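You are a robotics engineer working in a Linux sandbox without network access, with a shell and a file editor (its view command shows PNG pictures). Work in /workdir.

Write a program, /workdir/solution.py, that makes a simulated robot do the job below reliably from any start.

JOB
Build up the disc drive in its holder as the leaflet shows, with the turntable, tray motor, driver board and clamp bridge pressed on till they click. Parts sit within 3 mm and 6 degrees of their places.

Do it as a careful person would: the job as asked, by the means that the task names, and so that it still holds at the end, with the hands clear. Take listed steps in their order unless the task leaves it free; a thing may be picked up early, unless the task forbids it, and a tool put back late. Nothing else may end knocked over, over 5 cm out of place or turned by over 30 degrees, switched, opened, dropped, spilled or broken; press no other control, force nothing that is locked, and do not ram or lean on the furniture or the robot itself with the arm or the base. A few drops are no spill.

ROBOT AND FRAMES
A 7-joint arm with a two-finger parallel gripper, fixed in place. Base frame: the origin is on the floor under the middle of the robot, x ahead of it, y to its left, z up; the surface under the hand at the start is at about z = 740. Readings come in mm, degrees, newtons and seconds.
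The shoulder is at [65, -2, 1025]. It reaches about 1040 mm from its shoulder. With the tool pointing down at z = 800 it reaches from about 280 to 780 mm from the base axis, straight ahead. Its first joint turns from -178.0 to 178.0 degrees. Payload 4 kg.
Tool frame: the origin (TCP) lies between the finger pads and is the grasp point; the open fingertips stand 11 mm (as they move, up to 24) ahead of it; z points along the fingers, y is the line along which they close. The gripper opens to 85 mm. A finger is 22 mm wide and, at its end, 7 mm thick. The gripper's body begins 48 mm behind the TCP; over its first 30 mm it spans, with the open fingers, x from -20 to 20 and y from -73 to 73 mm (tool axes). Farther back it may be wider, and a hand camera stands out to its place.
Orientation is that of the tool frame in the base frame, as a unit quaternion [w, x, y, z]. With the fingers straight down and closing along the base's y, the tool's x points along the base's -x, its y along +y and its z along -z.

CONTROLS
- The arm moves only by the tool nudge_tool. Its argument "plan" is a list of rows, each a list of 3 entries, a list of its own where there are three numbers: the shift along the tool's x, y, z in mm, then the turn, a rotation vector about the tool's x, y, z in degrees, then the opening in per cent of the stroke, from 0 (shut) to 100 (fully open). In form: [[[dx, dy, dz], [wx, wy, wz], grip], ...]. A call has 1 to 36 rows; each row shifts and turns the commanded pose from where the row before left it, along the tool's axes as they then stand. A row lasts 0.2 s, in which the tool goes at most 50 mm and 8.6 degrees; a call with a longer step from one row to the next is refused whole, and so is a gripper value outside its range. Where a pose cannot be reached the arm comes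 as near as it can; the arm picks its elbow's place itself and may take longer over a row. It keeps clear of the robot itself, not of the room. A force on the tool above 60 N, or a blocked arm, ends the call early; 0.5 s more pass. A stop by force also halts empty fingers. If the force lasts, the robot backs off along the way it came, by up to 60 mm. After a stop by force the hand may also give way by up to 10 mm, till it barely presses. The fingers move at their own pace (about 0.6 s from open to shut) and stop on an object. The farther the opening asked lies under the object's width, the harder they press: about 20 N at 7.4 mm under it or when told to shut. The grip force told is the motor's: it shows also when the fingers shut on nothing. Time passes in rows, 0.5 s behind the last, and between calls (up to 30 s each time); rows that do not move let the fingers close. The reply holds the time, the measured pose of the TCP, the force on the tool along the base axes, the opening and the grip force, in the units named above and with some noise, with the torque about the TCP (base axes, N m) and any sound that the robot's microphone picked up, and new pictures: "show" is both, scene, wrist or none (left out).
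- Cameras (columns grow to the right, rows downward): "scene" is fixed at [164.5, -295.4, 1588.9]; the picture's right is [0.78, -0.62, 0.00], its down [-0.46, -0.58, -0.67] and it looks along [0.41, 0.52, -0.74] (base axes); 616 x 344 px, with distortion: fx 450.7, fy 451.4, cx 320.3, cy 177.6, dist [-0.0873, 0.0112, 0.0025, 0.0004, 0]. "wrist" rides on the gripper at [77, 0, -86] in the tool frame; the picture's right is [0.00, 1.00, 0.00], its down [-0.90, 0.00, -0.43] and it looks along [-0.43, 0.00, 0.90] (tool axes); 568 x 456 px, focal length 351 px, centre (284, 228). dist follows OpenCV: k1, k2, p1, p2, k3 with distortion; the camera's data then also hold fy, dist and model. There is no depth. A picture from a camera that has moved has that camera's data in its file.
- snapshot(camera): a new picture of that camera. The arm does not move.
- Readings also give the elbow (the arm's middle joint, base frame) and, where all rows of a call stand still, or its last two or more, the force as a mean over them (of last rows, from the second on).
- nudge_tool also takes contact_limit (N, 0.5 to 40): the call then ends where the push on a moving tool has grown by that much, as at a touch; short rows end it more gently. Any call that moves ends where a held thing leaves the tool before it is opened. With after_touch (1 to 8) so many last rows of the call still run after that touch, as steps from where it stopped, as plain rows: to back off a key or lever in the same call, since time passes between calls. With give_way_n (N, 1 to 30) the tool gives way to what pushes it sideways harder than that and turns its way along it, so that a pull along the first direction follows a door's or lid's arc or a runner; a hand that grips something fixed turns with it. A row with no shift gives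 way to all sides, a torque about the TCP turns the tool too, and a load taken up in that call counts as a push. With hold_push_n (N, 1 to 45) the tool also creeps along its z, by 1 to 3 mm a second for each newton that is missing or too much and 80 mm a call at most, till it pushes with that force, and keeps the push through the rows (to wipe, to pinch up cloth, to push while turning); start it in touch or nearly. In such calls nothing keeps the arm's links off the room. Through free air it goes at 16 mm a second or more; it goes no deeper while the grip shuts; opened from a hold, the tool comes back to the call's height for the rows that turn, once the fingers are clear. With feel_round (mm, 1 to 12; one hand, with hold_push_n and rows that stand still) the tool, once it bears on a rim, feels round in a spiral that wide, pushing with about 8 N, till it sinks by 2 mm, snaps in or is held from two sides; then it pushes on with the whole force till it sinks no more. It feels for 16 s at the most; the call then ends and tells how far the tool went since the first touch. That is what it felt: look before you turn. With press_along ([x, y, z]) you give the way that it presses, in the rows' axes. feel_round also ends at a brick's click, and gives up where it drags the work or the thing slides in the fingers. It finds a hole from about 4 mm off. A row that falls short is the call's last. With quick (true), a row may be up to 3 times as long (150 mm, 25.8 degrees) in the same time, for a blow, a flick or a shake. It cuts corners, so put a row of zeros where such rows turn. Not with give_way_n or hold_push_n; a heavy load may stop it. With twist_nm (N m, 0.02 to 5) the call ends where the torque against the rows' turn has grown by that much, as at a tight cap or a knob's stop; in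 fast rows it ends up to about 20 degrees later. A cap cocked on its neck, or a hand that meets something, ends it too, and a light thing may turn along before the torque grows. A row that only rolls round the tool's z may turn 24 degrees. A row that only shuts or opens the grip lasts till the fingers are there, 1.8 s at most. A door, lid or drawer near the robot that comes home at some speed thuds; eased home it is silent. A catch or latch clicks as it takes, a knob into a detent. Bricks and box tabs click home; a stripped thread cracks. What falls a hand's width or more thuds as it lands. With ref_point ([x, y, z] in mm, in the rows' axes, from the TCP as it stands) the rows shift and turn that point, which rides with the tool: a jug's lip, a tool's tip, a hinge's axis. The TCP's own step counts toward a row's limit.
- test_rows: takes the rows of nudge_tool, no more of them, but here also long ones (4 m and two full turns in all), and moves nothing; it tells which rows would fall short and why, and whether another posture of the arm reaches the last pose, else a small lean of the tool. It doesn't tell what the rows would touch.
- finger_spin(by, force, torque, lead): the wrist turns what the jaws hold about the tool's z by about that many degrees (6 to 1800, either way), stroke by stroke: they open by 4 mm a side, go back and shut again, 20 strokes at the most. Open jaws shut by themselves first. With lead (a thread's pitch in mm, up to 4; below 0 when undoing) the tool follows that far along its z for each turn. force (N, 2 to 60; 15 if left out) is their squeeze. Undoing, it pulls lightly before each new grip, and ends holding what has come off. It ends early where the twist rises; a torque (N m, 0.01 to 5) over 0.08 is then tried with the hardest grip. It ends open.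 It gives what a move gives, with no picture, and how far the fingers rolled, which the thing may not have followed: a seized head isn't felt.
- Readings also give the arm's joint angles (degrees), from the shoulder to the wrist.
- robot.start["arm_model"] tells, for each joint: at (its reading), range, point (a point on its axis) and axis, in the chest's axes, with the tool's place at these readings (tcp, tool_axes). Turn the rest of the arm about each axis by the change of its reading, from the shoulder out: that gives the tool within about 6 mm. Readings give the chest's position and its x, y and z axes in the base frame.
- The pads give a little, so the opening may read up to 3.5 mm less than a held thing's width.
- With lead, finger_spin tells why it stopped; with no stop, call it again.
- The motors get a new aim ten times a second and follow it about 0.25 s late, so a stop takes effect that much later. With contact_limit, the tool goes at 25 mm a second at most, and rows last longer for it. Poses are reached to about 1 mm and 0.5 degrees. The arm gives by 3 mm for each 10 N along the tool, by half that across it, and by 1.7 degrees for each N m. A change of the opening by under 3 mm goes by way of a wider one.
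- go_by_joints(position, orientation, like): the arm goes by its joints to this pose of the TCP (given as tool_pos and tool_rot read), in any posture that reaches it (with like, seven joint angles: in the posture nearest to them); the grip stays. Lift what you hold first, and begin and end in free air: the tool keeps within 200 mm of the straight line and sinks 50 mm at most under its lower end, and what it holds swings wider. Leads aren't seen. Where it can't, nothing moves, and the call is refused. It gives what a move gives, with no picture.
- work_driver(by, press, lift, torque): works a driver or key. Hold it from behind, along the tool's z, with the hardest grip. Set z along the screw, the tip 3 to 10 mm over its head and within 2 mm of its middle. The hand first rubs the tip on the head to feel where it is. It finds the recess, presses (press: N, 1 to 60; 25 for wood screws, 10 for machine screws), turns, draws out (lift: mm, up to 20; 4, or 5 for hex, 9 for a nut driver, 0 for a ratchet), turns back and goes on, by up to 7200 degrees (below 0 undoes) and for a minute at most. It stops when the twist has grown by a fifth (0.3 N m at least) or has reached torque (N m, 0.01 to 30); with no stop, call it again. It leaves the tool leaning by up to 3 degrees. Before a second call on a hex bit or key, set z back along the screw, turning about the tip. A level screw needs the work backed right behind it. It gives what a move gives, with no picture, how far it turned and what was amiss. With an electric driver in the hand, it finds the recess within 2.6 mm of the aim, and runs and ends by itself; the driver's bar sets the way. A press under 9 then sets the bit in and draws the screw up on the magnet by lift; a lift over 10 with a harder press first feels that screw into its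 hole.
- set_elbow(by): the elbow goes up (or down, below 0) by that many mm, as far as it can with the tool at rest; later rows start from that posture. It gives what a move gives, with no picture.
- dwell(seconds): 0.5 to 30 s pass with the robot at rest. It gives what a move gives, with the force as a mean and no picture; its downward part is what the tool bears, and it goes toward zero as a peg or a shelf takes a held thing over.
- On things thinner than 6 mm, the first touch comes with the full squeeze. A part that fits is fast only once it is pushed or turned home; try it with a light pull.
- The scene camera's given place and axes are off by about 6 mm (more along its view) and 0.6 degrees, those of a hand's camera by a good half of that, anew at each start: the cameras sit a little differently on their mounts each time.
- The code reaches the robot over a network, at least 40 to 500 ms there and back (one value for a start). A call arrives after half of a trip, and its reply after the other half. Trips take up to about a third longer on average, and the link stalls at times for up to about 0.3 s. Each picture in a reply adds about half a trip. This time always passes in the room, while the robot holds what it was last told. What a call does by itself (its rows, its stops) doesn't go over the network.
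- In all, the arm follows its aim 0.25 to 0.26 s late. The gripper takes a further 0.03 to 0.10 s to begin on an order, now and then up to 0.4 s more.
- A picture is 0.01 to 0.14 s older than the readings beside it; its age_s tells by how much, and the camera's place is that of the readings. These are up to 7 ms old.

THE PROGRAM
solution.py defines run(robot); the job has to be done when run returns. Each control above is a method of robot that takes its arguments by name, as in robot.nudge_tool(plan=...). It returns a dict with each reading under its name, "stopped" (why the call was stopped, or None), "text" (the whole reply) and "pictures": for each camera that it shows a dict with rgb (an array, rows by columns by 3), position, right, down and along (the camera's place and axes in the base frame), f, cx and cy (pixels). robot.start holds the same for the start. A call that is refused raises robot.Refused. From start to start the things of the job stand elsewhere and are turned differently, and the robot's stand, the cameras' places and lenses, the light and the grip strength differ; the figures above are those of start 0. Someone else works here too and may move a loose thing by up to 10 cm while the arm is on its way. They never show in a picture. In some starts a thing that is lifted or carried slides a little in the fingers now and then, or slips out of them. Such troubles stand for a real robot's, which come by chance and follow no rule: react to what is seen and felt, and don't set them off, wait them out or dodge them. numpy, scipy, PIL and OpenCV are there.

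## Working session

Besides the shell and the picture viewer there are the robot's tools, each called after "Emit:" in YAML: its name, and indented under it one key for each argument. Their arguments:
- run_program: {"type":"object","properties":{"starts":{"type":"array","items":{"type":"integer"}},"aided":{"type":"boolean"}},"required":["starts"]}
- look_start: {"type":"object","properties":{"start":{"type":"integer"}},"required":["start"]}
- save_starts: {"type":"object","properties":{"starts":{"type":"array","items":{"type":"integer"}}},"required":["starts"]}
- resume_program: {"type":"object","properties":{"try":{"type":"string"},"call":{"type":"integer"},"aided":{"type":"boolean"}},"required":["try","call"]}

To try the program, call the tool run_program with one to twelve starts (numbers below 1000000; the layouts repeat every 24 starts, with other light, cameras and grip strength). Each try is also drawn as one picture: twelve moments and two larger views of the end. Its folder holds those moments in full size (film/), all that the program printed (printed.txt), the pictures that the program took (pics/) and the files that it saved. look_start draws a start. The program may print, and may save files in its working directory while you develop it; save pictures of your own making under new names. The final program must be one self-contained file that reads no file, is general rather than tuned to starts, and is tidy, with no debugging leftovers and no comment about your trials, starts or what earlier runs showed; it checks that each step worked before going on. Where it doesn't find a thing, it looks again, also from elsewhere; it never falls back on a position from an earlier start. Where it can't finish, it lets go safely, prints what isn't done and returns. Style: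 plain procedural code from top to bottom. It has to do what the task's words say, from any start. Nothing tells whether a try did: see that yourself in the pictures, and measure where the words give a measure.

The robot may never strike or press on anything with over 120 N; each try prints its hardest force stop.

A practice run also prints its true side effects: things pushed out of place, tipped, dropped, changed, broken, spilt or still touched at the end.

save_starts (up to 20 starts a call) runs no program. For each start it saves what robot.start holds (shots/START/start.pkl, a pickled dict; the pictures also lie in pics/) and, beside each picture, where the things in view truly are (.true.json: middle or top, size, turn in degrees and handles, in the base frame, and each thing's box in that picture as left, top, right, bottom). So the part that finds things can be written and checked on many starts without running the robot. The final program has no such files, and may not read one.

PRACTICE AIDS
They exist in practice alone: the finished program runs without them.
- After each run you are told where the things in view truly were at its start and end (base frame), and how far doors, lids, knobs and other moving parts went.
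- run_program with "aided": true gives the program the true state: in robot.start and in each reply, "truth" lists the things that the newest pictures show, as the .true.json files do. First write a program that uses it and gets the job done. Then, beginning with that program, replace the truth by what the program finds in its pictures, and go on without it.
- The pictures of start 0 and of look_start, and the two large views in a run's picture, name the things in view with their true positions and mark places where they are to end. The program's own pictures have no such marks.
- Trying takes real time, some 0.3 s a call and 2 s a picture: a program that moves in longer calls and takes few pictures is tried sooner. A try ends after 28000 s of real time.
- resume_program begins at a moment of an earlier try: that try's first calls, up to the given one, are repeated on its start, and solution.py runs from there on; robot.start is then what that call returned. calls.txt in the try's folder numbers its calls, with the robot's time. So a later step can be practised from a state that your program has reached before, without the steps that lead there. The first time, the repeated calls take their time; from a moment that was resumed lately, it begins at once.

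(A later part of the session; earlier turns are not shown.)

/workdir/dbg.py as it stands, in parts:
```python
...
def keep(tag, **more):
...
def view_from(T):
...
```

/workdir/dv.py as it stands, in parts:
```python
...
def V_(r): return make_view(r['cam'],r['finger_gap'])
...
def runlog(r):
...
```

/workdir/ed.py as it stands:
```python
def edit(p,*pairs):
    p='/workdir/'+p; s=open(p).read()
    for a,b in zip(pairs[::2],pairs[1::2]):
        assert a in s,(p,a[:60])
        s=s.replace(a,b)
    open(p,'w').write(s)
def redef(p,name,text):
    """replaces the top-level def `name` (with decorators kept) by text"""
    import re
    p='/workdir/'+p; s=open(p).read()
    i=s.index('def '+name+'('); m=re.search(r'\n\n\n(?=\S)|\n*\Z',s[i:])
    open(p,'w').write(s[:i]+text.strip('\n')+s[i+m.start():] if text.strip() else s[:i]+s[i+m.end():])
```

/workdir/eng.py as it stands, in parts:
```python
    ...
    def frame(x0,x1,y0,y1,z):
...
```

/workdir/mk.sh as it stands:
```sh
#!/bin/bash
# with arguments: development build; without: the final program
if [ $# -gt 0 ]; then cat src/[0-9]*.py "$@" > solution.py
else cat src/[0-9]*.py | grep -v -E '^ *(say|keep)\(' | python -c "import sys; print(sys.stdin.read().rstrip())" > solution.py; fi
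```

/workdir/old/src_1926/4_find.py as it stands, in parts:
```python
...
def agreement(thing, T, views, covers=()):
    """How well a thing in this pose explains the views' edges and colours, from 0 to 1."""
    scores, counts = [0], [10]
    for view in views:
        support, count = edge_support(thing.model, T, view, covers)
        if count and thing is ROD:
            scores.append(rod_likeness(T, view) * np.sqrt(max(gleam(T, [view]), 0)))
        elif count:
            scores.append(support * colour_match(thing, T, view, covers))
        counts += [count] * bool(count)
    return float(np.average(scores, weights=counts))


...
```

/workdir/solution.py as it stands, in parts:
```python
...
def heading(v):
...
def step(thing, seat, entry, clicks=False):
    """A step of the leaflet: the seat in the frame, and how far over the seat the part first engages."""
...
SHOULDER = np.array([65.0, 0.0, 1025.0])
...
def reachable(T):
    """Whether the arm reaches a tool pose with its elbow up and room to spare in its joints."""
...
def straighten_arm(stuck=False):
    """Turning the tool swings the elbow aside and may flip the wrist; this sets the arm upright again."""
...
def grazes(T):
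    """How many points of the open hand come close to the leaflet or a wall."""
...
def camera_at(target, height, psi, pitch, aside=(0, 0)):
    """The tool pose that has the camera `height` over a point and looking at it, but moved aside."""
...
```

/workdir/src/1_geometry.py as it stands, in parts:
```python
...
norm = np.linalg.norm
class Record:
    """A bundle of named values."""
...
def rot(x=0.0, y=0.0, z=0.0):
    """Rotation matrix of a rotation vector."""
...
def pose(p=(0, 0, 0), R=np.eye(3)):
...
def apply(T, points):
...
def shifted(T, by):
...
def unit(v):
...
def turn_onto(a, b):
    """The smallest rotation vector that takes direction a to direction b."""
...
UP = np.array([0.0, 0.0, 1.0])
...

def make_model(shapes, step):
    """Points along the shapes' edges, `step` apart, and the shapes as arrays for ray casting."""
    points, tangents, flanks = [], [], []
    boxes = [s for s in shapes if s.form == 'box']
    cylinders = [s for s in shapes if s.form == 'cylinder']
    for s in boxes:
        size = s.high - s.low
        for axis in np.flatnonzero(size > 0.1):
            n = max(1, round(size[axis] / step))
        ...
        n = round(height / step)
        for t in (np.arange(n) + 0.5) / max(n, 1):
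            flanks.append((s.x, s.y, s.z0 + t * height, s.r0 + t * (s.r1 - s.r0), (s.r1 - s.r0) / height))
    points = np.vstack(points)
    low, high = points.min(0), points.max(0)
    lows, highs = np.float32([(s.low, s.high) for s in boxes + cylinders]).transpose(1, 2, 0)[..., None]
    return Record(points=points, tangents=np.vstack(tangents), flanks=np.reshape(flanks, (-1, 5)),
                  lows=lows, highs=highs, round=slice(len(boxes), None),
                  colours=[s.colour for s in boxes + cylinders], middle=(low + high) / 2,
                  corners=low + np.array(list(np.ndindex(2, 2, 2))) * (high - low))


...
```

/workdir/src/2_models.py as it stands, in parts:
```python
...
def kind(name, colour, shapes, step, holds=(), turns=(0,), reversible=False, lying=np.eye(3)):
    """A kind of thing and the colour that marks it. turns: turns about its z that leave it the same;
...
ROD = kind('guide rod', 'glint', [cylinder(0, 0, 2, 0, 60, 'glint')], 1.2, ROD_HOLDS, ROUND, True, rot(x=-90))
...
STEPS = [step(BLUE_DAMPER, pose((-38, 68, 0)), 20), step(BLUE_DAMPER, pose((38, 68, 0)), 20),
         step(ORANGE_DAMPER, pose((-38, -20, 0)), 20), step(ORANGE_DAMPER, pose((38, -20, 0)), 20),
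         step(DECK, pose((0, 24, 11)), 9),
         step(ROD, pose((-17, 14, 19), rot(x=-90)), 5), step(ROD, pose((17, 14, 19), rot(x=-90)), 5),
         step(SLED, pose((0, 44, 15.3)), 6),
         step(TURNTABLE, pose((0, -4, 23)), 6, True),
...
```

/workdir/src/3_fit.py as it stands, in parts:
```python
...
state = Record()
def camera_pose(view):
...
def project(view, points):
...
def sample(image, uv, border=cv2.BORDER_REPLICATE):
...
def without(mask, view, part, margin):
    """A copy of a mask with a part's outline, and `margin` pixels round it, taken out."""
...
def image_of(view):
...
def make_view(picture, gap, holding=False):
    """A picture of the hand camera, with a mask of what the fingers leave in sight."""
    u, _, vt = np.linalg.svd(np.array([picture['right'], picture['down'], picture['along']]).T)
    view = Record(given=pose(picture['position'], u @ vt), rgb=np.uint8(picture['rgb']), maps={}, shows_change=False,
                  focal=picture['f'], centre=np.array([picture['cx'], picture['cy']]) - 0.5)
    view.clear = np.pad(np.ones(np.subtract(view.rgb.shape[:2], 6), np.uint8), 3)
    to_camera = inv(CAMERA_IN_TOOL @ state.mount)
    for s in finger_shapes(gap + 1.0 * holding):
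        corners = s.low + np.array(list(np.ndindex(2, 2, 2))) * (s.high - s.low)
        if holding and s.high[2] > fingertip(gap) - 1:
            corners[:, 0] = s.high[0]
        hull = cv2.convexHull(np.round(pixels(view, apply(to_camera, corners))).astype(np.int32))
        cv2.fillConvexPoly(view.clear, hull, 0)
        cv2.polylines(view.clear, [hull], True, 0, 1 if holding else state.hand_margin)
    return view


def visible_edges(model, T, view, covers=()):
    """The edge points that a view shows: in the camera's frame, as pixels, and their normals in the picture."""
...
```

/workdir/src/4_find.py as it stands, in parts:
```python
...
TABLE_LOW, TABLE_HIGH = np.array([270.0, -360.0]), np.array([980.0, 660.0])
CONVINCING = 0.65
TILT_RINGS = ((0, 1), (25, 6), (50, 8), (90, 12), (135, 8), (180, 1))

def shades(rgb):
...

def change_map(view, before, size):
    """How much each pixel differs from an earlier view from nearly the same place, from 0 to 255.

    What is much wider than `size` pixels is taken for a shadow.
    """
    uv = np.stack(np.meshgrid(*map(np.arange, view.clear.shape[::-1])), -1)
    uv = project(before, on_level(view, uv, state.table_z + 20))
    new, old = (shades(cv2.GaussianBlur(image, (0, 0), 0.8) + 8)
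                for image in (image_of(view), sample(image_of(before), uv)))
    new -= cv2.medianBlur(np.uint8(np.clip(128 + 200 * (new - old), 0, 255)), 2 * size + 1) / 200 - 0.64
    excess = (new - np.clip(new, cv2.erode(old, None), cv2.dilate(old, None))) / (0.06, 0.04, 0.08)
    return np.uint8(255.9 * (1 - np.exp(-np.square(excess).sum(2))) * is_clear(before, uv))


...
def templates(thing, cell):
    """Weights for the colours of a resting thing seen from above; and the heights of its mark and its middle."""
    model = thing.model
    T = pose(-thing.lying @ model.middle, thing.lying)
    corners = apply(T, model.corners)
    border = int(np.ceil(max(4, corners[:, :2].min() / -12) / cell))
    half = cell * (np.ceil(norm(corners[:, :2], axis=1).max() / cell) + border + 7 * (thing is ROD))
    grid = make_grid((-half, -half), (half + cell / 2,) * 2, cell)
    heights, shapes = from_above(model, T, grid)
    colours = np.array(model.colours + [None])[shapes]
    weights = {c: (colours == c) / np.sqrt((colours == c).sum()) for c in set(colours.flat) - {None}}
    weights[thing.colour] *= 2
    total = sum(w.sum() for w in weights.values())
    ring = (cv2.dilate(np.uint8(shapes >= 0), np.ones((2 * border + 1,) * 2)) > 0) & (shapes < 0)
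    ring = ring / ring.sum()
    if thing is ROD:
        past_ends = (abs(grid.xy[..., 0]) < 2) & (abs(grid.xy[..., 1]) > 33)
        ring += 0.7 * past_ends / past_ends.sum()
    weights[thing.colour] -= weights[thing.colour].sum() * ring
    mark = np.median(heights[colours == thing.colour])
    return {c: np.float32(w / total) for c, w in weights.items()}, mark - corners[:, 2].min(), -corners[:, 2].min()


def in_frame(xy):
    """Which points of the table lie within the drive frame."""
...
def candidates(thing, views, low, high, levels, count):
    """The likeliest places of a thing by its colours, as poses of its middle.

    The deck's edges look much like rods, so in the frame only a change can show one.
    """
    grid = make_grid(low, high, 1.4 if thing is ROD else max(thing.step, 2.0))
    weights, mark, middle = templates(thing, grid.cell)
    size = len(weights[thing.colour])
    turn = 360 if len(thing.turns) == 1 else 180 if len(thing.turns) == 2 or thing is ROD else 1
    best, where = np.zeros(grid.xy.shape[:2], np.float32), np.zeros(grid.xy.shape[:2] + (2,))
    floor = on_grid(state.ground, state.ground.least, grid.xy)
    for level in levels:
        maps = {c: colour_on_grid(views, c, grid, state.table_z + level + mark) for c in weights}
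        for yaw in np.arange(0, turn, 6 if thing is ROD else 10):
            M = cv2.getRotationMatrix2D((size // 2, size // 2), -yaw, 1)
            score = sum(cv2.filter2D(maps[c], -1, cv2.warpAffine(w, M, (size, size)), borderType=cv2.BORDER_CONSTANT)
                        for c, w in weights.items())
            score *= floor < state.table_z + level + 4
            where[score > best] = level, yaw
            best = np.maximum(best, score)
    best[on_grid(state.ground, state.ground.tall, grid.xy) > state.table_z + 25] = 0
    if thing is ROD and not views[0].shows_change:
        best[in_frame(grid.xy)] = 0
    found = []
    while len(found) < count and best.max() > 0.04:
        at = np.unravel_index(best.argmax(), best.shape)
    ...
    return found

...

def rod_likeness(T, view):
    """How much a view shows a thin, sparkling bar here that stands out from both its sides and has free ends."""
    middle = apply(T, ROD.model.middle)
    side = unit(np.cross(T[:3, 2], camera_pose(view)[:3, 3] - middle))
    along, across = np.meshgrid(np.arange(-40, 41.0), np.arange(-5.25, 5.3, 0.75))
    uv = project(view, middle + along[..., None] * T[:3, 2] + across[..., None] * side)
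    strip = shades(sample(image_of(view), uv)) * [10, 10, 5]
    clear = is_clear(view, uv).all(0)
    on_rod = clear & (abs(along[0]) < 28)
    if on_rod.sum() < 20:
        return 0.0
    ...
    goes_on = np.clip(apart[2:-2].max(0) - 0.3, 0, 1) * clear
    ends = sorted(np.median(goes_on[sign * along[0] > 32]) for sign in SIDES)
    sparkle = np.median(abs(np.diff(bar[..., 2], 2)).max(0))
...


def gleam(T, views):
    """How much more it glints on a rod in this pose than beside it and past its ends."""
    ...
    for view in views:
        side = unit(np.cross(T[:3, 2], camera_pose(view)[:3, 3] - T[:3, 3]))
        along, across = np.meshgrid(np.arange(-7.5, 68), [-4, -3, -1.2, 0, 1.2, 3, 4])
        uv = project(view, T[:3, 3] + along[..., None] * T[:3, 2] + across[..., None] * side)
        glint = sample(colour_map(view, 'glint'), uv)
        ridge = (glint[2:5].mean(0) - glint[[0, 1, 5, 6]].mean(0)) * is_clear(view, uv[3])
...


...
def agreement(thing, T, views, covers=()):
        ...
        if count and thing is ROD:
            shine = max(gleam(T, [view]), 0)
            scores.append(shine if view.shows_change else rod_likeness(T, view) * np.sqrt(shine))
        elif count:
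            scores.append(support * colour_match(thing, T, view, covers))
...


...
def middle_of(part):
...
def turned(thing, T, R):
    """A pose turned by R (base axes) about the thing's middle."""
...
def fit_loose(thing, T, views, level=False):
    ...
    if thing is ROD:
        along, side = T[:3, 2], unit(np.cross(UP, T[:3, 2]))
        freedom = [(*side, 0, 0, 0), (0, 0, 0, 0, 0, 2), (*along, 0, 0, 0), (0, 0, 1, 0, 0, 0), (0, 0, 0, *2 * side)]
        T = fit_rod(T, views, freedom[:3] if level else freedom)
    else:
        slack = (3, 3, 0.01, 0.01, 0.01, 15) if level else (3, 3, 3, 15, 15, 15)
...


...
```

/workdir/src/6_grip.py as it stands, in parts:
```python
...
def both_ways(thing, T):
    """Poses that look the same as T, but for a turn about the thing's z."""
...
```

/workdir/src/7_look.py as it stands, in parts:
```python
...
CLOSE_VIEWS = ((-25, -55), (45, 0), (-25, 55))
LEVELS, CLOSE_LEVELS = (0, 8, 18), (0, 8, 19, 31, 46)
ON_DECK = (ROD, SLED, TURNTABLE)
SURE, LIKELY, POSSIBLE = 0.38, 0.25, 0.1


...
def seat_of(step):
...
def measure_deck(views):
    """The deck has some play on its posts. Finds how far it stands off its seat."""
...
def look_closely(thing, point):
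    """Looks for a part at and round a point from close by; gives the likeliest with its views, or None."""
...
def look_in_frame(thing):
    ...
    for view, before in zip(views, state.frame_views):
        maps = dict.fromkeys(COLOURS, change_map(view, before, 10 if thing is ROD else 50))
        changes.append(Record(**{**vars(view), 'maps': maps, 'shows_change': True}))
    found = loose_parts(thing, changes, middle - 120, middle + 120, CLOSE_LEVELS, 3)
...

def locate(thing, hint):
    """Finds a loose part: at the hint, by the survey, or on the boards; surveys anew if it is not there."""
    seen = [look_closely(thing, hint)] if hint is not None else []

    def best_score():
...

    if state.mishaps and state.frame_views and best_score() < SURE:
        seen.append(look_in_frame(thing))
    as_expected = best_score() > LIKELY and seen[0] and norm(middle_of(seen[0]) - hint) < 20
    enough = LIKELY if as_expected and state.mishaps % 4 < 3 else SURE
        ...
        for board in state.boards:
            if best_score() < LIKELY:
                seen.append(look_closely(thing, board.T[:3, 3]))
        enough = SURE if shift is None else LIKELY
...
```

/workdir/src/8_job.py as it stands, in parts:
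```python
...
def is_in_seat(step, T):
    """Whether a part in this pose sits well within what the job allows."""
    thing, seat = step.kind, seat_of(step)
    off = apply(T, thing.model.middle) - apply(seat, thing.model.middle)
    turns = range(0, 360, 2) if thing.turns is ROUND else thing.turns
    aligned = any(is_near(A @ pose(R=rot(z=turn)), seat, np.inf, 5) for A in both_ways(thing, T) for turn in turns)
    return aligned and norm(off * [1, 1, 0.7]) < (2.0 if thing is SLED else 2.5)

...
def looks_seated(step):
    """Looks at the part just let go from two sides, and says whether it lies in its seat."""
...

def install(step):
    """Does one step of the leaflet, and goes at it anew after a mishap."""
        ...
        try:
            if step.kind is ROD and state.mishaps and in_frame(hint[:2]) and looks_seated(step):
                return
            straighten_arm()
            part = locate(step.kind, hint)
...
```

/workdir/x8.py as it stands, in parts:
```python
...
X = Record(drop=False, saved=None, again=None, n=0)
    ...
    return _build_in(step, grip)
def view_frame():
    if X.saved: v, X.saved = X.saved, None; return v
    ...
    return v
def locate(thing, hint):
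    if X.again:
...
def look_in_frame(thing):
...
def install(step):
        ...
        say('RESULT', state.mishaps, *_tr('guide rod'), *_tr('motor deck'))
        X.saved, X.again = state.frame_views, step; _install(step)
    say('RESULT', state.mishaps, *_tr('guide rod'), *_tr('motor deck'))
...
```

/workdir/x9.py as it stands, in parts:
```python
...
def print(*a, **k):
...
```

```bash
cd /workdir && cp -r src old/src_041 && cat > src/4_rods.py <<'E'
# ---------------------------------------------------------------- finding rods in the frame
# A rod has the deck's colour, and the deck's edges look much like rods. But a rod's surface sparkles.

def black_places(view, things):
    """The pixels at which a view should show a black shape of these things."""
    shapes = [(apply(thing.T, corners_of(low, high)), colour == 'black') for thing in things
              for low, high, colour in zip(*thing.kind.model.lows.T, *thing.kind.model.highs.T, thing.kind.model.colours)]
    mask = np.zeros_like(view.clear)
    for corners, black in sorted(shapes, key=lambda shape: shape[0][:, 2].min()):
        cv2.fillConvexPoly(mask, cv2.convexHull(np.int32(project(view, corners).round())), int(black))
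    return cv2.erode(mask * view.clear, np.ones((4, 4)))


def sparkle_map(view, parts):
    """How much each pixel speaks for a rod, from -1 to 1: it is grainy, not black, and no edge is known there."""
    light, black = shades(image_of(view) + 6)[..., 2], black_places(view, [state.frame] + parts)
    dark = cv2.GaussianBlur(light * black, (0, 0), 20) / (cv2.GaussianBlur(np.float32(black), (0, 0), 20) + 1e-9)
    bright = np.clip((light - np.maximum(dark, np.median(light[black > 0])) - 0.1) / 0.2, -1, 1)
    grain = np.minimum(abs(light - cv2.GaussianBlur(light, (0, 0), 1.2)) / 0.035, 1)
    plain = np.ones_like(black)
    for thing in parts + [state.frame]:
        plain |= black
        others = [other for other in parts + [state.frame] if other is not thing]
        _, uv, normals = visible_edges(thing.kind.model, thing.T, view, others)
        along = normals[:, ::-1] * [1, -1] * thing.kind.step
        cv2.polylines(plain, np.int32(np.stack([uv - along, uv + along], 1).round()), False, 0, 7)
    return np.float32(np.minimum(bright, (2 * cv2.GaussianBlur(grain, (0, 0), 0.8) - 0.6) * plain) * view.clear)


def sparkle(T, views):
    """How much more it sparkles on a rod in this pose than beside it and past its ends."""
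    total = 0.0
    for view in views:
        strip = sample(view.sparkle, rod_strip(T, view, np.arange(-33.5, 34), [-4, -3, -1.3, 0, 1.3, 3, 4]))
        spill = np.maximum(strip, 0)
        total += (strip[2:5, 4:-4].mean() - spill[[0, 1, 5, 6], 4:-4].mean() / 2
                  - (spill[2:5, :4].mean() + spill[2:5, -4:].mean()) / 30)
    return total / len(views)


def likeliest_rod(views):
    """Tries the lines through all pairs of points over the frame's floor that sparkle in the views."""
    maps = [cv2.GaussianBlur(view.sparkle, (0, 0), 1.5) for view in views]

    def evidence(points):
        return sum(sample(image, project(view, points)) for image, view in zip(maps, views))

    points = apply(state.frame.T, np.moveaxis(np.mgrid[-62:63:1.4, -84:85:1.4, 2:32:1.4], 0, -1))
    points = points.reshape(-1, 3)[np.argsort(-evidence(points.reshape(len(points), -1, 3)).ravel())[:1000:4]]
    a, b = points[np.array(np.triu_indices(len(points), 1))]
    middles, axes = (a + b) / 2, unit(b - a)
    scores = evidence(middles[:, None] + axes[:, None] * np.arange(-28, 29, 3.5)[:, None]).mean(1)
    scores[abs(norm(b - a, axis=1) - 40) > 22] = -np.inf
    guesses = [pose(middles[k] - 30 * axes[k], rot(*turn_onto(UP, axes[k]))) for k in np.argsort(-scores)[:20:5]]
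    T = max((fit_rod(T, views, sparkle) for T in guesses), key=lambda T: sparkle(T, views))
    return Record(kind=ROD, T=T, score=sparkle(T, views), views=[])


def rods_in_frame(views):
    """The rods that lie in the frame. It is mostly the upper side of a rod that sparkles."""
    parts = [Record(kind=part.kind, T=shifted(part.T, state.deck_shift)) for part in state.placed if part.kind is not ROD]
    for view in views:
        view.sparkle = sparkle_map(view, parts)
    rods = []
    for _ in range(2):
        rods.append(likeliest_rod(views))
        for view in views:
            view.sparkle = np.minimum(view.sparkle, without(np.ones_like(view.sparkle), view, rods[-1], 2))
        rods[-1].T[2, 3] -= 0.5
    return [rod for rod in rods if rod.score > 0.29]


E
cat > e1.py <<'E'
from ed import *
edit('src/1_geometry.py',"corners=low + np.array(list(np.ndindex(2, 2, 2))) * (high - low))","corners=corners_of(low, high))",
"def make_model(shapes, step):",'''def corners_of(low, high):
    return low + np.array(list(np.ndindex(2, 2, 2))) * (high - low)


def make_model(shapes, step):''',
"""middle=(low + high) / 2,
                  corners=corners_of""","middle=(low + high) / 2, corners=corners_of")
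edit('src/3_fit.py',"corners = s.low + np.array(list(np.ndindex(2, 2, 2))) * (s.high - s.low)","corners = corners_of(s.low, s.high)"," shows_change=False,","")
edit('src/4_find.py',"def change_map(view, before, size):","def change_map(view, before):",
"What is much wider than `size` pixels is taken for a shadow.","What is much wider than a part is taken for a shadow.","2 * size + 1) / 200","101) / 200",
'''as poses of its middle.

    The deck's edges look much like rods, so in the frame only a change can show one.
    """''','''as poses of its middle; for a rod, outside the frame."""''',
"if thing is ROD and not views[0].shows_change:","if thing is ROD:",
'''def rod_likeness(T, view):''','''def rod_strip(T, view, along, across):
    """The pixels at these distances from a rod's middle: along it (columns) and across it (rows)."""
    middle = apply(T, ROD.model.middle)
    side = unit(np.cross(T[:3, 2], camera_pose(view)[:3, 3] - middle))
    return project(view, middle + np.outer(along, T[:3, 2]) + np.outer(across, side)[:, None])


def rod_likeness(T, view):''',
'''    middle = apply(T, ROD.model.middle)
    side = unit(np.cross(T[:3, 2], camera_pose(view)[:3, 3] - middle))
    along, across = np.meshgrid(np.arange(-40, 41.0), np.arange(-5.25, 5.3, 0.75))
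    uv = project(view, middle + along[..., None] * T[:3, 2] + across[..., None] * side)
''','''    along = np.arange(-40, 41)
    uv = rod_strip(T, view, along, np.arange(-5.25, 5.3, 0.75))
''',"abs(along[0]) < 28","abs(along) < 28","sign * along[0] > 32","sign * along > 32",
'''        side = unit(np.cross(T[:3, 2], camera_pose(view)[:3, 3] - T[:3, 3]))
        along, across = np.meshgrid(np.arange(-7.5, 68), [-4, -3, -1.2, 0, 1.2, 3, 4])
        uv = project(view, T[:3, 3] + along[..., None] * T[:3, 2] + across[..., None] * side)
''','''        uv = rod_strip(T, view, np.arange(-37.5, 38), [-4, -3, -1.2, 0, 1.2, 3, 4])
''',
'''            shine = max(gleam(T, [view]), 0)
            scores.append(shine if view.shows_change else rod_likeness(T, view) * np.sqrt(shine))
''','''            scores.append(rod_likeness(T, view) * np.sqrt(max(gleam(T, [view]), 0)))
''',
'''        along, side = T[:3, 2], unit(np.cross(UP, T[:3, 2]))
        freedom = [(*side, 0, 0, 0), (0, 0, 0, 0, 0, 2), (*along, 0, 0, 0), (0, 0, 1, 0, 0, 0), (0, 0, 0, *2 * side)]
        T = fit_rod(T, views, freedom[:3] if level else freedom)
''','''        T = fit_rod(T, views, gleam, level)
''')
redef('src/4_find.py','fit_rod','''
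def fit_rod(T, views, measure, level=False):
    """Moves a rod to where the views give most of a measure, free to tilt or kept level."""
    along, side = T[:3, 2], unit(np.cross(UP, T[:3, 2]))
    freedom = [(*side, 0, 0, 0), (0, 0, 0, 0, 0, 2), (*along, 0, 0, 0)]
    freedom += [] if level else [(0, 0, 1, 0, 0, 0), (0, 0, 0, *2 * side)]
    best = measure(T, views)
    for size in (4, 2, 2, 1, 1, 0.5, 0.5, 0.25):
        for change in size * np.vstack([freedom, np.negative(freedom)]):
            other = shifted(turned(ROD, T, rot(*change[3:])), change[:3])
            score = measure(other, views)
            if score > best:
                T, best = other, score
    return T
''')
edit('src/7_look.py',"change_map(view, before, 10 if thing is ROD else 50)","change_map(view, before)",", 'shows_change': True","")
E
python e1.py && cat > t65.py <<'E'
from dv import *
CASES=[]
for s in (9,11,19,4,7):
    L=runlog(f'041_start{s}'); last=None; R=[e for e in L if e['tag']=='ring']; G=[]
    for e in R:
        if not G or e['psi']<G[-1][-1]['psi']: G.append([])
        G[-1].append(e)
    for g in G:
        tr=[t for t in g[-1]['truth'] if t['name']=='guide rod' and in_frame(np.array(t['centre'][:2]))]
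        if str(tr)==last: continue
        last=str(tr); V=[V_(e) for e in g if e['psi']+(e['first']>0) in eval(sys.argv[1])]
        state.deck_shift=np.zeros(3); state.placed=[Record(kind=t.kind,T=seat_of(t)) for t in STEPS[:5]]; state.covers=[state.frame]+state.placed
        say=lambda *a:0
        measure_deck(V); o=''
        for r in rods_in_frame(V):
            t=min(tr,key=lambda t:norm(middle_of(r)-t['centre'])); st=min(STEPS[5:7],key=lambda st:norm(apply(seat_of(st),ROD.model.middle)-middle_of(r)))
            seat=seat_of(st); T=min(both_ways(ROD,r.T),key=lambda T:norm(T[:3,3]-seat[:3,3])); ends=apply(T,np.outer([2,58],UP))-apply(seat,np.outer([2,58],UP))
            if norm(ends,axis=1).max()<7: o+=' | %.2f true %s slope %.0f ends %s'%(r.score,(t['centre']-apply(seat,ROD.model.middle)).round(0),np.ptp(t['foot_top_z'])-4,norm(ends,axis=1).round(1))+' IN'*is_in_seat(st,r.T)
            else: o+=' | %.2f err %s'%(r.score,(middle_of(r)-t['centre']).round(1))
        print(s,call,len(tr),o)
E
export OMP_NUM_THREADS=1 OPENBLAS_NUM_THREADS=1; time python t65.py '(-135,-90,-45,1,45,90,135)'
```

```text
Traceback (most recent call last):
  File "/workdir/t65.py", line 14, in <module>
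    measure_deck(V); o=''
    ~~~~~~~~~~~~^^^
  File "/workdir/src/7_look.py", line 122, in measure_deck
    say('deck', state.deck_shift)
    ^^^
NameError: name 'say' is not defined

real	0m1.298s
user	0m1.168s
sys	0m0.124s
```

```bash
cd /workdir && export OMP_NUM_THREADS=1 OPENBLAS_NUM_THREADS=1; echo "def say(*a): pass
def keep(*a,**k): pass" >> dv.py; time python t65.py '(-135,-90,-45,1,45,90,135)' | tr -s ' '
```

```text
Traceback (most recent call last):
  File "/workdir/t65.py", line 20, in <module>
    print(s,call,len(tr),o)
            ^^^^
NameError: name 'call' is not defined

real	0m2.530s
user	0m2.378s
sys	0m0.181s
```

```bash
cd /workdir && export OMP_NUM_THREADS=1 OPENBLAS_NUM_THREADS=1; sed -i "s/print(s,call,/print(s,g[-1]['call'],/" t65.py; time python t65.py '(-135,-90,-45,1,45,90,135)' | tr -s ' ' | sed 's/\. / /g;s/\.\]/]/g'
```

```text
9 167 0 Traceback (most recent call last):
  File "/workdir/t65.py", line 18, in <module>
    if norm(ends,axis=1).max()<7: o+=' | %.2f true %s slope %.0f ends %s'%(r.score,(t['centre']-apply(seat,ROD.model.middle)).round(0),np.ptp(t['foot_top_z'])-4,norm(ends,axis=1).round(1))+' IN'*is_in_seat(st,r.T)
                                                                                                                                                                                             ~~~~~^~~~~~~~~~~~~~~~~~~
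TypeError: can't multiply sequence by non-int of type 'numpy.bool'

real	0m4.641s
user	0m4.405s
sys	0m0.277s
```

```bash
cd /workdir && export OMP_NUM_THREADS=1 OPENBLAS_NUM_THREADS=1; sed -i "s/' IN'\*is_in_seat(st,r.T)/' IN'*bool(is_in_seat(st,r.T))/" t65.py; time python t65.py '(-135,-90,-45,1,45,90,135)' 2>&1| tr -s ' ' | sed 's/\. / /g;s/\.\]/]/g'
```

```text
9 167 0 
9 192 1 | 0.68 true [ 0 -0 0] slope 0 ends [1 1] IN
11 176 1 | 0.62 true [-4 1 3] slope 5 ends [6.5 4.7]
11 200 2 | 0.60 true [-4 1 3] slope 5 ends [6.9 5.3] | 0.63 true [0 1 0] slope 0 ends [1 0.8] IN
11 223 2 | 0.66 true [-0 1 0] slope 0 ends [0.9 0.8] IN | 0.65 true [5 1 3] slope 7 ends [4.6 6.4]
11 247 2 | 0.66 true [-0 -0 0] slope 0 ends [0.3 0.8] IN | 0.64 true [4 1 3] slope 7 ends [3.9 5.8]
11 269 2 | 0.66 err [-0.9 -0.2 -0.7] | 0.66 true [0 1 0] slope 0 ends [0.6 0.5] IN
11 288 2 | 0.66 err [-0.7 -0.2 -1.1] | 0.65 true [ 3 -0 3] slope 5 ends [4.7 5.9]
11 311 2 | 0.66 true [ 3 -0 3] slope 5 ends [3.2 5.1] | 0.45 err [ 0.6 -0 -0.3]
11 333 2 | 0.68 err [ 0.8 -0.4 0.8] | 0.44 err [0.3 0.1 0.1]
19 180 0 
19 205 1 | 0.71 true [ 0 0 -0] slope 0 ends [0.5 0.5] IN
19 238 2 | 0.71 true [-0 0 -0] slope 0 ends [1.4 0.5] IN | 0.58 err [-1.2 0.3 -0.5]
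19 258 2 | 0.66 err [-0.8 -0.7 -1.9] | 0.68 true [ 1 -2 3] slope 6 ends [1.4 6.8]
19 280 2 | 0.71 true [0 0 0] slope 2 ends [0.3 0.3] IN | 0.69 true [ 1 -2 3] slope 6 ends [1.9 5.9]
19 303 2 | 0.70 true [1 1 0] slope 2 ends [0.3 0.1] IN | 0.70 err [-1.2 -0.3 0.3]
19 327 2 | 0.70 err [-1.3 0.3 0.2] | 0.57 err [ 0.4 -0.2 0 ]
19 351 2 | 0.57 err [ 0.4 -0.2 0.1] | 0.45 err [-0.6 -1.5 0.9]
4 178 1 | 0.62 true [-1 -0 0] slope 0 ends [0.9 0.5] IN
4 234 2 | 0.79 err [-1.1 -0.6 -1.2] | 0.64 true [-1 -0 0] slope 0 ends [0.3 0.6] IN
4 256 2 | 0.79 err [-1 -0.5 -1.3] | 0.66 true [-0 -0 0] slope 2 ends [0.7 0.7] IN
4 279 2 | 0.66 true [-1 0 0] slope 2 ends [0.5 0.5] IN | 0.64 true [-4 -1 3] slope 7 ends [5.7 4.6]
4 300 2 | 0.66 err [ 0.5 -0.2 -1.4] | 0.63 true [-4 -1 3] slope 7 ends [4.3 2.9]
4 319 2 | 0.67 err [ 0.5 -0.5 -1 ] | 0.63 true [2 1 2] slope 7 ends [3.3 4.4]
4 343 2 | 0.63 true [2 1 2] slope 7 ends [2.1 4.1] IN | 0.62 err [-0.5 1.4 -1.6]
4 366 2 | 0.73 err [ 0.1 -0.4 -0 ] | 0.64 err [-0.6 1.8 -1.6]
7 160 1 | 0.59 true [ 3 -1 3] slope 7 ends [3.1 5.3]
7 212 2 | 0.67 true [ 1 -0 0] slope 2 ends [0.7 0.5] IN | 0.59 true [ 3 -1 2] slope 7 ends [2.6 4.8]
7 235 2 | 0.68 true [ 1 -0 0] slope 2 ends [0.6 0.6] IN | 0.66 true [-0 -0 0] slope 2 ends [0.2 0.4] IN
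7 260 2 | 0.66 true [ 0 -0 0] slope 2 ends [0.3 0.7] IN | 0.53 true [-3 2 5] slope 2 ends [4.7 5.5]
7 283 2 | 0.72 err [-0.6 -0.3 0.1] | 0.66 true [-2 -1 2] slope 5 ends [4.6 2 ] IN
7 307 2 | 0.72 err [-0.8 -0.4 -0.2] | 0.68 true [-0 -0 0] slope 0 ends [0.3 0.3] IN
7 331 2 | 0.76 err [ 0 -0.1 -0.6] | 0.68 true [-0 0 0] slope 0 ends [0.3 0.3] IN
7 353 2 | 0.62 err [ 1 -0.7 -0.4] | 0.40 err [ 2.6 -0 2 ]
real	1m1.475s
user	1m0.942s
sys	0m1.397s
```

```bash
cd /workdir && cat > e1.py <<'E'
from ed import *
edit('src/4_rods.py',"rods[-1].T[2, 3] -= 0.5","rods[-1].T[2, 3] -= 0.3","rod.score > 0.29","rod.score > SURE","    return total / len(views)","    return 1.3 * total / len(views)",
"""    shapes = [(apply(thing.T, corners_of(low, high)), colour == 'black') for thing in things
              for low, high, colour in zip(*thing.kind.model.lows.T, *thing.kind.model.highs.T, thing.kind.model.colours)]
    mask = np.zeros_like(view.clear)
""","""    shapes, mask = [], np.zeros_like(view.clear)
    for thing in things:
        model = thing.kind.model
        shapes += [(apply(thing.T, corners_of(low, high)), colour == 'black')
                   for low, high, colour in zip(*model.lows.T, *model.highs.T, model.colours)]
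""",
"""    parts = [Record(kind=part.kind, T=shifted(part.T, state.deck_shift)) for part in state.placed if part.kind is not ROD]
""","""    parts = [Record(kind=part.kind, T=shifted(part.T, state.deck_shift))
             for part in state.placed if part.kind is not ROD]
""")
edit('src/4_find.py',"CONVINCING = 0.65\n","CONVINCING, SURE, LIKELY, POSSIBLE = 0.65, 0.38, 0.25, 0.1\n")
edit('src/7_look.py',"SURE, LIKELY, POSSIBLE = 0.38, 0.25, 0.1\n","",
"LEVELS, CLOSE_LEVELS =","ROD_VIEWS = ((-135, -14), (-90, -14), (-45, -14), (0, 25), (45, -14), (90, -14), (135, -14))\nLEVELS, CLOSE_LEVELS =",
"def locate(thing, hint):",'''def stray_rod():
    """Looks into the frame from all round; gives a rod that lies there besides one built in before, or None."""
    middle, views = apply(state.frame.T, (0, 20, 15)), []
    for psi, best in ROD_VIEWS:
        poses = [camera_at(middle, 140 + pitch, heading(middle - SHOULDER) + psi, pitch) for pitch in (best, -5, 5, 15)]
        for T in [T for T in poses if reachable(T) and not grazes(T)][:1]:
            straighten_arm()
            views.append(view_from(T))
            keep('ring', psi=psi, first=best)
    measure_deck(views)
    rods = rods_in_frame(views)
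    say('NOTE rods', *[(rod.score, (middle_of(rod) - state.frame.T[:3, 3]).round(1)) for rod in rods])
    for taken in [middle_of(part) for part in state.placed if part.kind is ROD]:
        rods.sort(key=lambda rod: -norm(middle_of(rod) - taken))
        if rods and norm(middle_of(rods[-1]) - taken) < 10:
            rods.pop()
    return rods[0] if rods else None


def locate(thing, hint):''',
'''    """Finds a loose part: at the hint, by the survey, or on the boards; surveys anew if it is not there."""
    seen = [look_closely(thing, hint)] if hint is not None else []
''','''    """Finds a loose part: at the hint, in the frame, by the survey, or on the boards; surveys anew if need be."""
    rod_at_frame = thing is ROD and hint is not None and norm(hint[:2] - state.frame.T[:2, 3]) < 120
    seen = [] if hint is None else [rod_at_frame and stray_rod() or look_closely(thing, hint)]
''',
'''    if state.mishaps and state.frame_views and best_score() < SURE:
        seen.append(look_in_frame(thing))
''','''    if state.mishaps and thing in ON_DECK and best_score() < SURE and not rod_at_frame:
        seen.append(stray_rod() if thing is ROD else look_in_frame(thing))
''',
'''    if best_score() < LIKELY:
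        raise Trouble''','''    if best_score() < LIKELY and thing is ROD:
        seen.append(stray_rod())
    if best_score() < LIKELY:
        raise Trouble''')
edit('src/8_job.py','''            if step.kind is ROD and state.mishaps and in_frame(hint[:2]) and looks_seated(step):
                return
''','',
'''    thing, seat = step.kind, seat_of(step)
    off = apply''','''    thing, seat = step.kind, seat_of(step)
    if thing is ROD:
        ends = np.outer((2, 58), UP)
        return any(norm(apply(A, ends) - apply(seat, ends), axis=1).max() < 2.6 for A in both_ways(ROD, T))
    off = apply''')
s=open('x8.py').read()
i=s.index('def view_frame'); j=s.index('def locate'); s=s[:i]+s[j:]
i=s.index('_lif ='); j=s.index('def install'); s=s[:i]+s[j:]
s=s.replace("X.saved, X.again = state.frame_views, step","X.again = step")
open('x8.py','w').write(s)
E
python e1.py && sh mk.sh dbg.py x8.py && python -m py_compile solution.py && cat only.txt
```

```text
(no output)
```

Emit:
run_program:
  starts: [9,11,19,4,7,2]
  aided: true

```text
start 9: the program ran to its end; ended at 1009 s after 486 calls; force stops 0; side effects: none; picture: runs/042_start9/film.png
truly, at the start (base frame, mm): orange damper middle [474.0, 201.0, 745.0], turned -123.0 degrees; orange damper middle [755.0, 194.0, 745.0], turned -56.0 degrees; blue damper middle [688.0, -7.0, 753.0], turned 81.0 degrees; blue damper middle [657.0, 53.0, 747.0], turned 180.0 degrees; motor deck middle [431.0, 394.0, 754.0], turned 144.0 degrees; guide rod middle [654.0, -182.0, 742.0], turned -95.0 degrees; guide rod middle [514.0, -97.0, 742.0], turned -172.0 degrees; laser sled middle [402.0, 27.0, 748.0], turned 95.0 degrees; large gear middle [411.0, -61.0, 746.0], turned 70.0 degrees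; double gear middle [845.0, -178.0, 749.0], turned -135.0 degrees; disc clamper middle [457.0, 42.0, 749.0], turned -108.0 degrees; turntable middle [774.0, 85.0, 746.0], turned 112.0 degrees; tray motor middle [413.0, 89.0, 750.0], turned -4.0 degrees; driver board middle [730.0, -112.0, 762.0], turned -90.0 degrees; clamp bridge middle [643.0, 326.0, 762.0], turned -111.0 degrees; red plug middle [525.0, -256.0, 746.0], turned 90.0 degrees
truly, at the end (base frame, mm): orange damper middle [601.0, 113.0, 753.0], turned -127.0 degrees; motor deck middle [645.0, 151.0, 768.0], turned -90.0 degrees; guide rod middle [665.0, 135.0, 767.0], turned -90.0 degrees; guide rod middle [665.0, 169.0, 767.0], turned -90.0 degrees; laser sled middle [402.0, 27.0, 748.0], turned 95.0 degrees; large gear middle [411.0, -61.0, 746.0], turned 70.0 degrees; double gear middle [845.0, -178.0, 749.0], turned -135.0 degrees; disc clamper middle [457.0, 42.0, 749.0], turned -108.0 degrees; turntable middle [774.0, 85.0, 746.0], turned 112.0 degrees; tray motor middle [413.0, 89.0, 750.0], turned -4.0 degrees; driver board middle [731.0, -112.0, 762.0], turned -90.0 degrees; clamp bridge middle [643.0, 326.0, 762.0], turned -111.0 degrees; drive frame middle [620.0, 151.0, 770.0], turned -90.0 degrees; parts board middle [646.0, -55.0, 751.0], turned -90.0 degrees; parts board middle [582.0, 349.0, 749.0], turned -111.0 degrees; disc drive leaflet middle [936.0, 115.0, 873.0], turned -90.0 degrees
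Stopped, because end of test. Not built in: laser sled, turntable, large gear, tray motor, double gear, driver board, clamp bridge, disc clamper.

start 11: the program ran to its end; ended at 954 s after 453 calls; force stops 0; side effects: none; picture: runs/042_start11/film.png
truly, at the start (base frame, mm): orange damper middle [787.0, -141.0, 745.0], turned 35.0 degrees; orange damper middle [791.0, 181.0, 745.0], turned -98.0 degrees; blue damper middle [492.0, 201.0, 745.0], turned 31.0 degrees; blue damper middle [534.0, 99.0, 749.0], turned 60.0 degrees; motor deck middle [540.0, 416.0, 767.0], turned 47.0 degrees; guide rod middle [536.0, -3.0, 750.0], turned -91.0 degrees; guide rod middle [600.0, -153.0, 742.0], turned 46.0 degrees; laser sled middle [616.0, -55.0, 755.0], turned -172.0 degrees; large gear middle [843.0, 36.0, 746.0], turned -130.0 degrees; double gear middle [713.0, -17.0, 757.0], turned 97.0 degrees; disc clamper middle [693.0, -123.0, 749.0], turned -15.0 degrees; turntable middle [637.0, 99.0, 751.0], turned -17.0 degrees; tray motor middle [528.0, -84.0, 757.0], turned -28.0 degrees; driver board middle [730.0, -62.0, 762.0], turned -90.0 degrees; clamp bridge middle [639.0, 378.0, 762.0], turned -123.0 degrees; red plug middle [525.0, -206.0, 746.0], turned 90.0 degrees
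truly, at the end (base frame, mm): motor deck middle [643.0, 199.0, 768.0], turned -90.0 degrees; guide rod middle [663.0, 182.0, 767.0], turned -90.0 degrees; guide rod middle [663.0, 216.0, 767.0], turned 175.0 degrees; laser sled middle [616.0, -55.0, 755.0], turned -172.0 degrees; large gear middle [843.0, 36.0, 746.0], turned -130.0 degrees; double gear middle [713.0, -17.0, 757.0], turned 97.0 degrees; disc clamper middle [693.0, -123.0, 749.0], turned -15.0 degrees; turntable middle [637.0, 99.0, 751.0], turned -17.0 degrees; tray motor middle [528.0, -84.0, 757.0], turned -28.0 degrees; driver board middle [730.0, -62.0, 762.0], turned -90.0 degrees; clamp bridge middle [639.0, 378.0, 762.0], turned -123.0 degrees; drive frame middle [620.0, 200.0, 770.0], turned -90.0 degrees; parts board middle [645.0, -5.0, 751.0], turned -90.0 degrees; parts board middle [585.0, 414.0, 749.0], turned -123.0 degrees; white plug middle [566.0, -192.0, 746.0], turned 90.0 degrees; orange plug middle [648.0, -190.0, 746.0], turned 90.0 degrees
Stopped, because end of test. Not built in: laser sled, turntable, large gear, tray motor, double gear, driver board, clamp bridge, disc clamper.

start 19: the program ran to its end; ended at 881 s after 441 calls; force stops 0; side effects: none; picture: runs/042_start19/film.png
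truly, at the start (base frame, mm): orange damper middle [440.0, -130.0, 745.0], turned -28.0 degrees; orange damper middle [521.0, -31.0, 753.0], turned -73.0 degrees; blue damper middle [553.0, -147.0, 753.0], turned -21.0 degrees; blue damper middle [379.0, -150.0, 745.0], turned -90.0 degrees; motor deck middle [465.0, 260.0, 764.0], turned -52.0 degrees; guide rod middle [756.0, -168.0, 742.0], turned -108.0 degrees; guide rod middle [556.0, -265.0, 742.0], turned -51.0 degrees; laser sled middle [726.0, 90.0, 748.0], turned -59.0 degrees; large gear middle [426.0, 133.0, 746.0], turned 175.0 degrees; double gear middle [424.0, 62.0, 749.0], turned 80.0 degrees; disc clamper middle [479.0, -173.0, 757.0], turned 48.0 degrees; turntable middle [718.0, 198.0, 746.0], turned -76.0 degrees; tray motor middle [732.0, 25.0, 750.0], turned 71.0 degrees; driver board middle [680.0, -162.0, 762.0], turned -90.0 degrees; clamp bridge middle [558.0, 347.0, 762.0], turned -69.0 degrees; parts board middle [595.0, -105.0, 751.0], turned -90.0 degrees
truly, at the end (base frame, mm): motor deck middle [593.0, 99.0, 768.0], turned -90.0 degrees; guide rod middle [613.0, 116.0, 767.0], turned 180.0 degrees; guide rod middle [613.0, 83.0, 767.0], turned 90.0 degrees; laser sled middle [726.0, 90.0, 748.0], turned -59.0 degrees; large gear middle [426.0, 133.0, 746.0], turned 175.0 degrees; double gear middle [424.0, 62.0, 749.0], turned 80.0 degrees; disc clamper middle [479.0, -173.0, 757.0], turned 48.0 degrees; turntable middle [718.0, 198.0, 746.0], turned -76.0 degrees; tray motor middle [732.0, 25.0, 750.0], turned 71.0 degrees; driver board middle [680.0, -162.0, 762.0], turned -90.0 degrees; drive frame middle [570.0, 100.0, 770.0], turned -90.0 degrees; parts board middle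 [595.0, -105.0, 751.0], turned -90.0 degrees; parts board middle [497.0, 323.0, 749.0], turned -69.0 degrees; disc drive leaflet middle [879.0, 100.0, 873.0], turned -90.0 degrees; white plug middle [516.0, -292.0, 746.0], turned 90.0 degrees; orange plug middle [598.0, -290.0, 746.0], turned 90.0 degrees
Stopped, because end of test. Not built in: laser sled, turntable, large gear, tray motor, double gear, driver board, clamp bridge, disc clamper.

start 4: the program ran to its end; ended at 2179 s after 760 calls; force stops 0; side effects: none; picture: runs/042_start4/film.png
truly, at the start (base frame, mm): orange damper middle [584.0, 391.0, 748.0], turned 37.0 degrees; orange damper middle [360.0, 97.0, 745.0], turned -50.0 degrees; blue damper middle [431.0, 69.0, 745.0], turned 78.0 degrees; blue damper middle [450.0, 242.0, 745.0], turned 133.0 degrees; motor deck middle [530.0, 528.0, 755.0], turned -62.0 degrees; guide rod middle [783.0, 426.0, 747.0], turned -166.0 degrees; guide rod middle [490.0, 306.0, 742.0], turned 56.0 degrees; laser sled middle [805.0, -13.0, 748.0], turned 50.0 degrees; large gear middle [776.0, 347.0, 746.0], turned 153.0 degrees; double gear middle [731.0, 120.0, 757.0], turned -128.0 degrees; disc clamper middle [421.0, 190.0, 749.0], turned -108.0 degrees; turntable middle [651.0, -61.0, 752.0], turned 64.0 degrees; tray motor middle [652.0, 85.0, 757.0], turned 51.0 degrees; driver board middle [730.0, 38.0, 762.0], turned -90.0 degrees; clamp bridge middle [745.0, 514.0, 762.0], turned -91.0 degrees; drive frame middle [620.0, 300.0, 770.0], turned -90.0 degrees
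truly, at the end (base frame, mm): orange damper middle [590.0, 338.0, 752.0], turned -88.0 degrees; orange damper middle [620.0, 337.0, 755.0], turned -33.0 degrees; blue damper middle [707.0, 262.0, 763.0], turned 67.0 degrees; blue damper middle [712.0, 334.0, 763.0], turned 111.0 degrees; motor deck middle [530.0, 528.0, 755.0], turned -62.0 degrees; guide rod middle [783.0, 426.0, 747.0], turned -166.0 degrees; guide rod middle [490.0, 306.0, 742.0], turned 56.0 degrees; laser sled middle [805.0, -13.0, 748.0], turned 50.0 degrees; double gear middle [731.0, 120.0, 757.0], turned -128.0 degrees; disc clamper middle [421.0, 190.0, 749.0], turned -108.0 degrees; turntable middle [651.0, -61.0, 752.0], turned 64.0 degrees; tray motor middle [652.0, 85.0, 757.0], turned 51.0 degrees; driver board middle [730.0, 38.0, 762.0], turned -90.0 degrees; clamp bridge middle [745.0, 514.0, 762.0], turned -91.0 degrees; drive frame middle [691.0, 300.0, 778.0], turned -90.0 degrees; parts board middle [645.0, 95.0, 751.0], turned -90.0 degrees
Stopped, because the orange damper could not be put in. Not built in: orange damper, orange damper, motor deck, guide rod, guide rod, laser sled, turntable, large gear, tray motor, double gear, driver board, clamp bridge, disc clamper.

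start 7: the program ran to its end; ended at 970 s after 475 calls; force stops 0; side effects: none; picture: runs/042_start7/film.png
truly, at the start (base frame, mm): orange damper middle [441.0, -11.0, 745.0], turned -41.0 degrees; orange damper middle [618.0, -177.0, 745.0], turned 11.0 degrees; blue damper middle [655.0, -249.0, 745.0], turned -10.0 degrees; blue damper middle [789.0, -78.0, 745.0], turned 16.0 degrees; motor deck middle [533.0, 395.0, 764.0], turned 113.0 degrees; guide rod middle [752.0, 23.0, 742.0], turned -31.0 degrees; guide rod middle [544.0, -67.0, 750.0], turned 178.0 degrees; laser sled middle [415.0, 48.0, 748.0], turned 79.0 degrees; large gear middle [521.0, -154.0, 753.0], turned 29.0 degrees; double gear middle [368.0, 210.0, 749.0], turned 60.0 degrees; disc clamper middle [749.0, 157.0, 749.0], turned -68.0 degrees; turntable middle [522.0, 44.0, 752.0], turned -179.0 degrees; tray motor middle [697.0, 139.0, 750.0], turned -160.0 degrees; driver board middle [680.0, -112.0, 762.0], turned -90.0 degrees; clamp bridge middle [693.0, 347.0, 762.0], turned -91.0 degrees; parts board middle [595.0, -55.0, 751.0], turned -90.0 degrees
truly, at the end (base frame, mm): motor deck middle [594.0, 150.0, 768.0], turned -90.0 degrees; guide rod middle [614.0, 167.0, 767.0], turned -90.0 degrees; guide rod middle [614.0, 133.0, 767.0], turned -90.0 degrees; laser sled middle [415.0, 48.0, 748.0], turned 79.0 degrees; large gear middle [521.0, -154.0, 753.0], turned 29.0 degrees; double gear middle [368.0, 210.0, 749.0], turned 60.0 degrees; disc clamper middle [749.0, 157.0, 749.0], turned -68.0 degrees; turntable middle [522.0, 44.0, 752.0], turned -179.0 degrees; tray motor middle [697.0, 139.0, 750.0], turned -160.0 degrees; driver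 board middle [680.0, -112.0, 762.0], turned -90.0 degrees; clamp bridge middle [693.0, 347.0, 762.0], turned -91.0 degrees; drive frame middle [570.0, 150.0, 770.0], turned -90.0 degrees; parts board middle [595.0, -55.0, 751.0], turned -90.0 degrees; parts board middle [628.0, 348.0, 749.0], turned -91.0 degrees; white plug middle [516.0, -242.0, 746.0], turned 90.0 degrees; orange plug middle [598.0, -240.0, 746.0], turned 90.0 degrees
Stopped, because end of test. Not built in: laser sled, turntable, large gear, tray motor, double gear, driver board, clamp bridge, disc clamper.

start 2: the program ran to its end; ended at 1370 s after 556 calls; force stops 0; side effects: none; picture: runs/042_start2/film.png
truly, at the start (base frame, mm): orange damper middle [653.0, -40.0, 753.0], turned -48.0 degrees; orange damper middle [711.0, -192.0, 745.0], turned -39.0 degrees; blue damper middle [421.0, 61.0, 745.0], turned -159.0 degrees; blue damper middle [593.0, 6.0, 753.0], turned -164.0 degrees; motor deck middle [481.0, 402.0, 761.0], turned 118.0 degrees; guide rod middle [541.0, -174.0, 747.0], turned -12.0 degrees; guide rod middle [564.0, -78.0, 750.0], turned 99.0 degrees; laser sled middle [741.0, 157.0, 748.0], turned 108.0 degrees; large gear middle [434.0, 133.0, 746.0], turned 4.0 degrees; double gear middle [418.0, -101.0, 749.0], turned 97.0 degrees; disc clamper middle [438.0, -22.0, 749.0], turned -59.0 degrees; turntable middle [528.0, 52.0, 746.0], turned -95.0 degrees; tray motor middle [627.0, 25.0, 757.0], turned -176.0 degrees; driver board middle [708.0, -116.0, 762.0], turned -88.0 degrees; clamp bridge middle [609.0, 397.0, 762.0], turned -64.0 degrees; red plug middle [475.0, -256.0, 746.0], turned 90.0 degrees
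truly, at the end (base frame, mm): motor deck middle [595.0, 151.0, 768.0], turned -90.0 degrees; guide rod middle [615.0, 134.0, 767.0], turned -90.0 degrees; guide rod middle [615.0, 168.0, 767.0], turned 91.0 degrees; laser sled middle [741.0, 157.0, 748.0], turned 108.0 degrees; large gear middle [434.0, 133.0, 746.0], turned 4.0 degrees; double gear middle [418.0, -101.0, 749.0], turned 97.0 degrees; disc clamper middle [438.0, -22.0, 749.0], turned -59.0 degrees; turntable middle [528.0, 52.0, 746.0], turned -95.0 degrees; tray motor middle [627.0, 25.0, 757.0], turned -176.0 degrees; driver board middle [708.0, -116.0, 762.0], turned -88.0 degrees; clamp bridge middle [609.0, 397.0, 762.0], turned -64.0 degrees; drive frame middle [570.0, 150.0, 770.0], turned -90.0 degrees; parts board middle [621.0, -62.0, 751.0], turned -88.0 degrees; parts board middle [550.0, 369.0, 749.0], turned -64.0 degrees; disc drive leaflet middle [887.0, 164.0, 873.0], turned -91.0 degrees; white plug middle [516.0, -242.0, 746.0], turned 90.0 degrees
Stopped, because end of test. Not built in: laser sled, turntable, large gear, tray motor, double gear, driver board, clamp bridge, disc clamper.
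```

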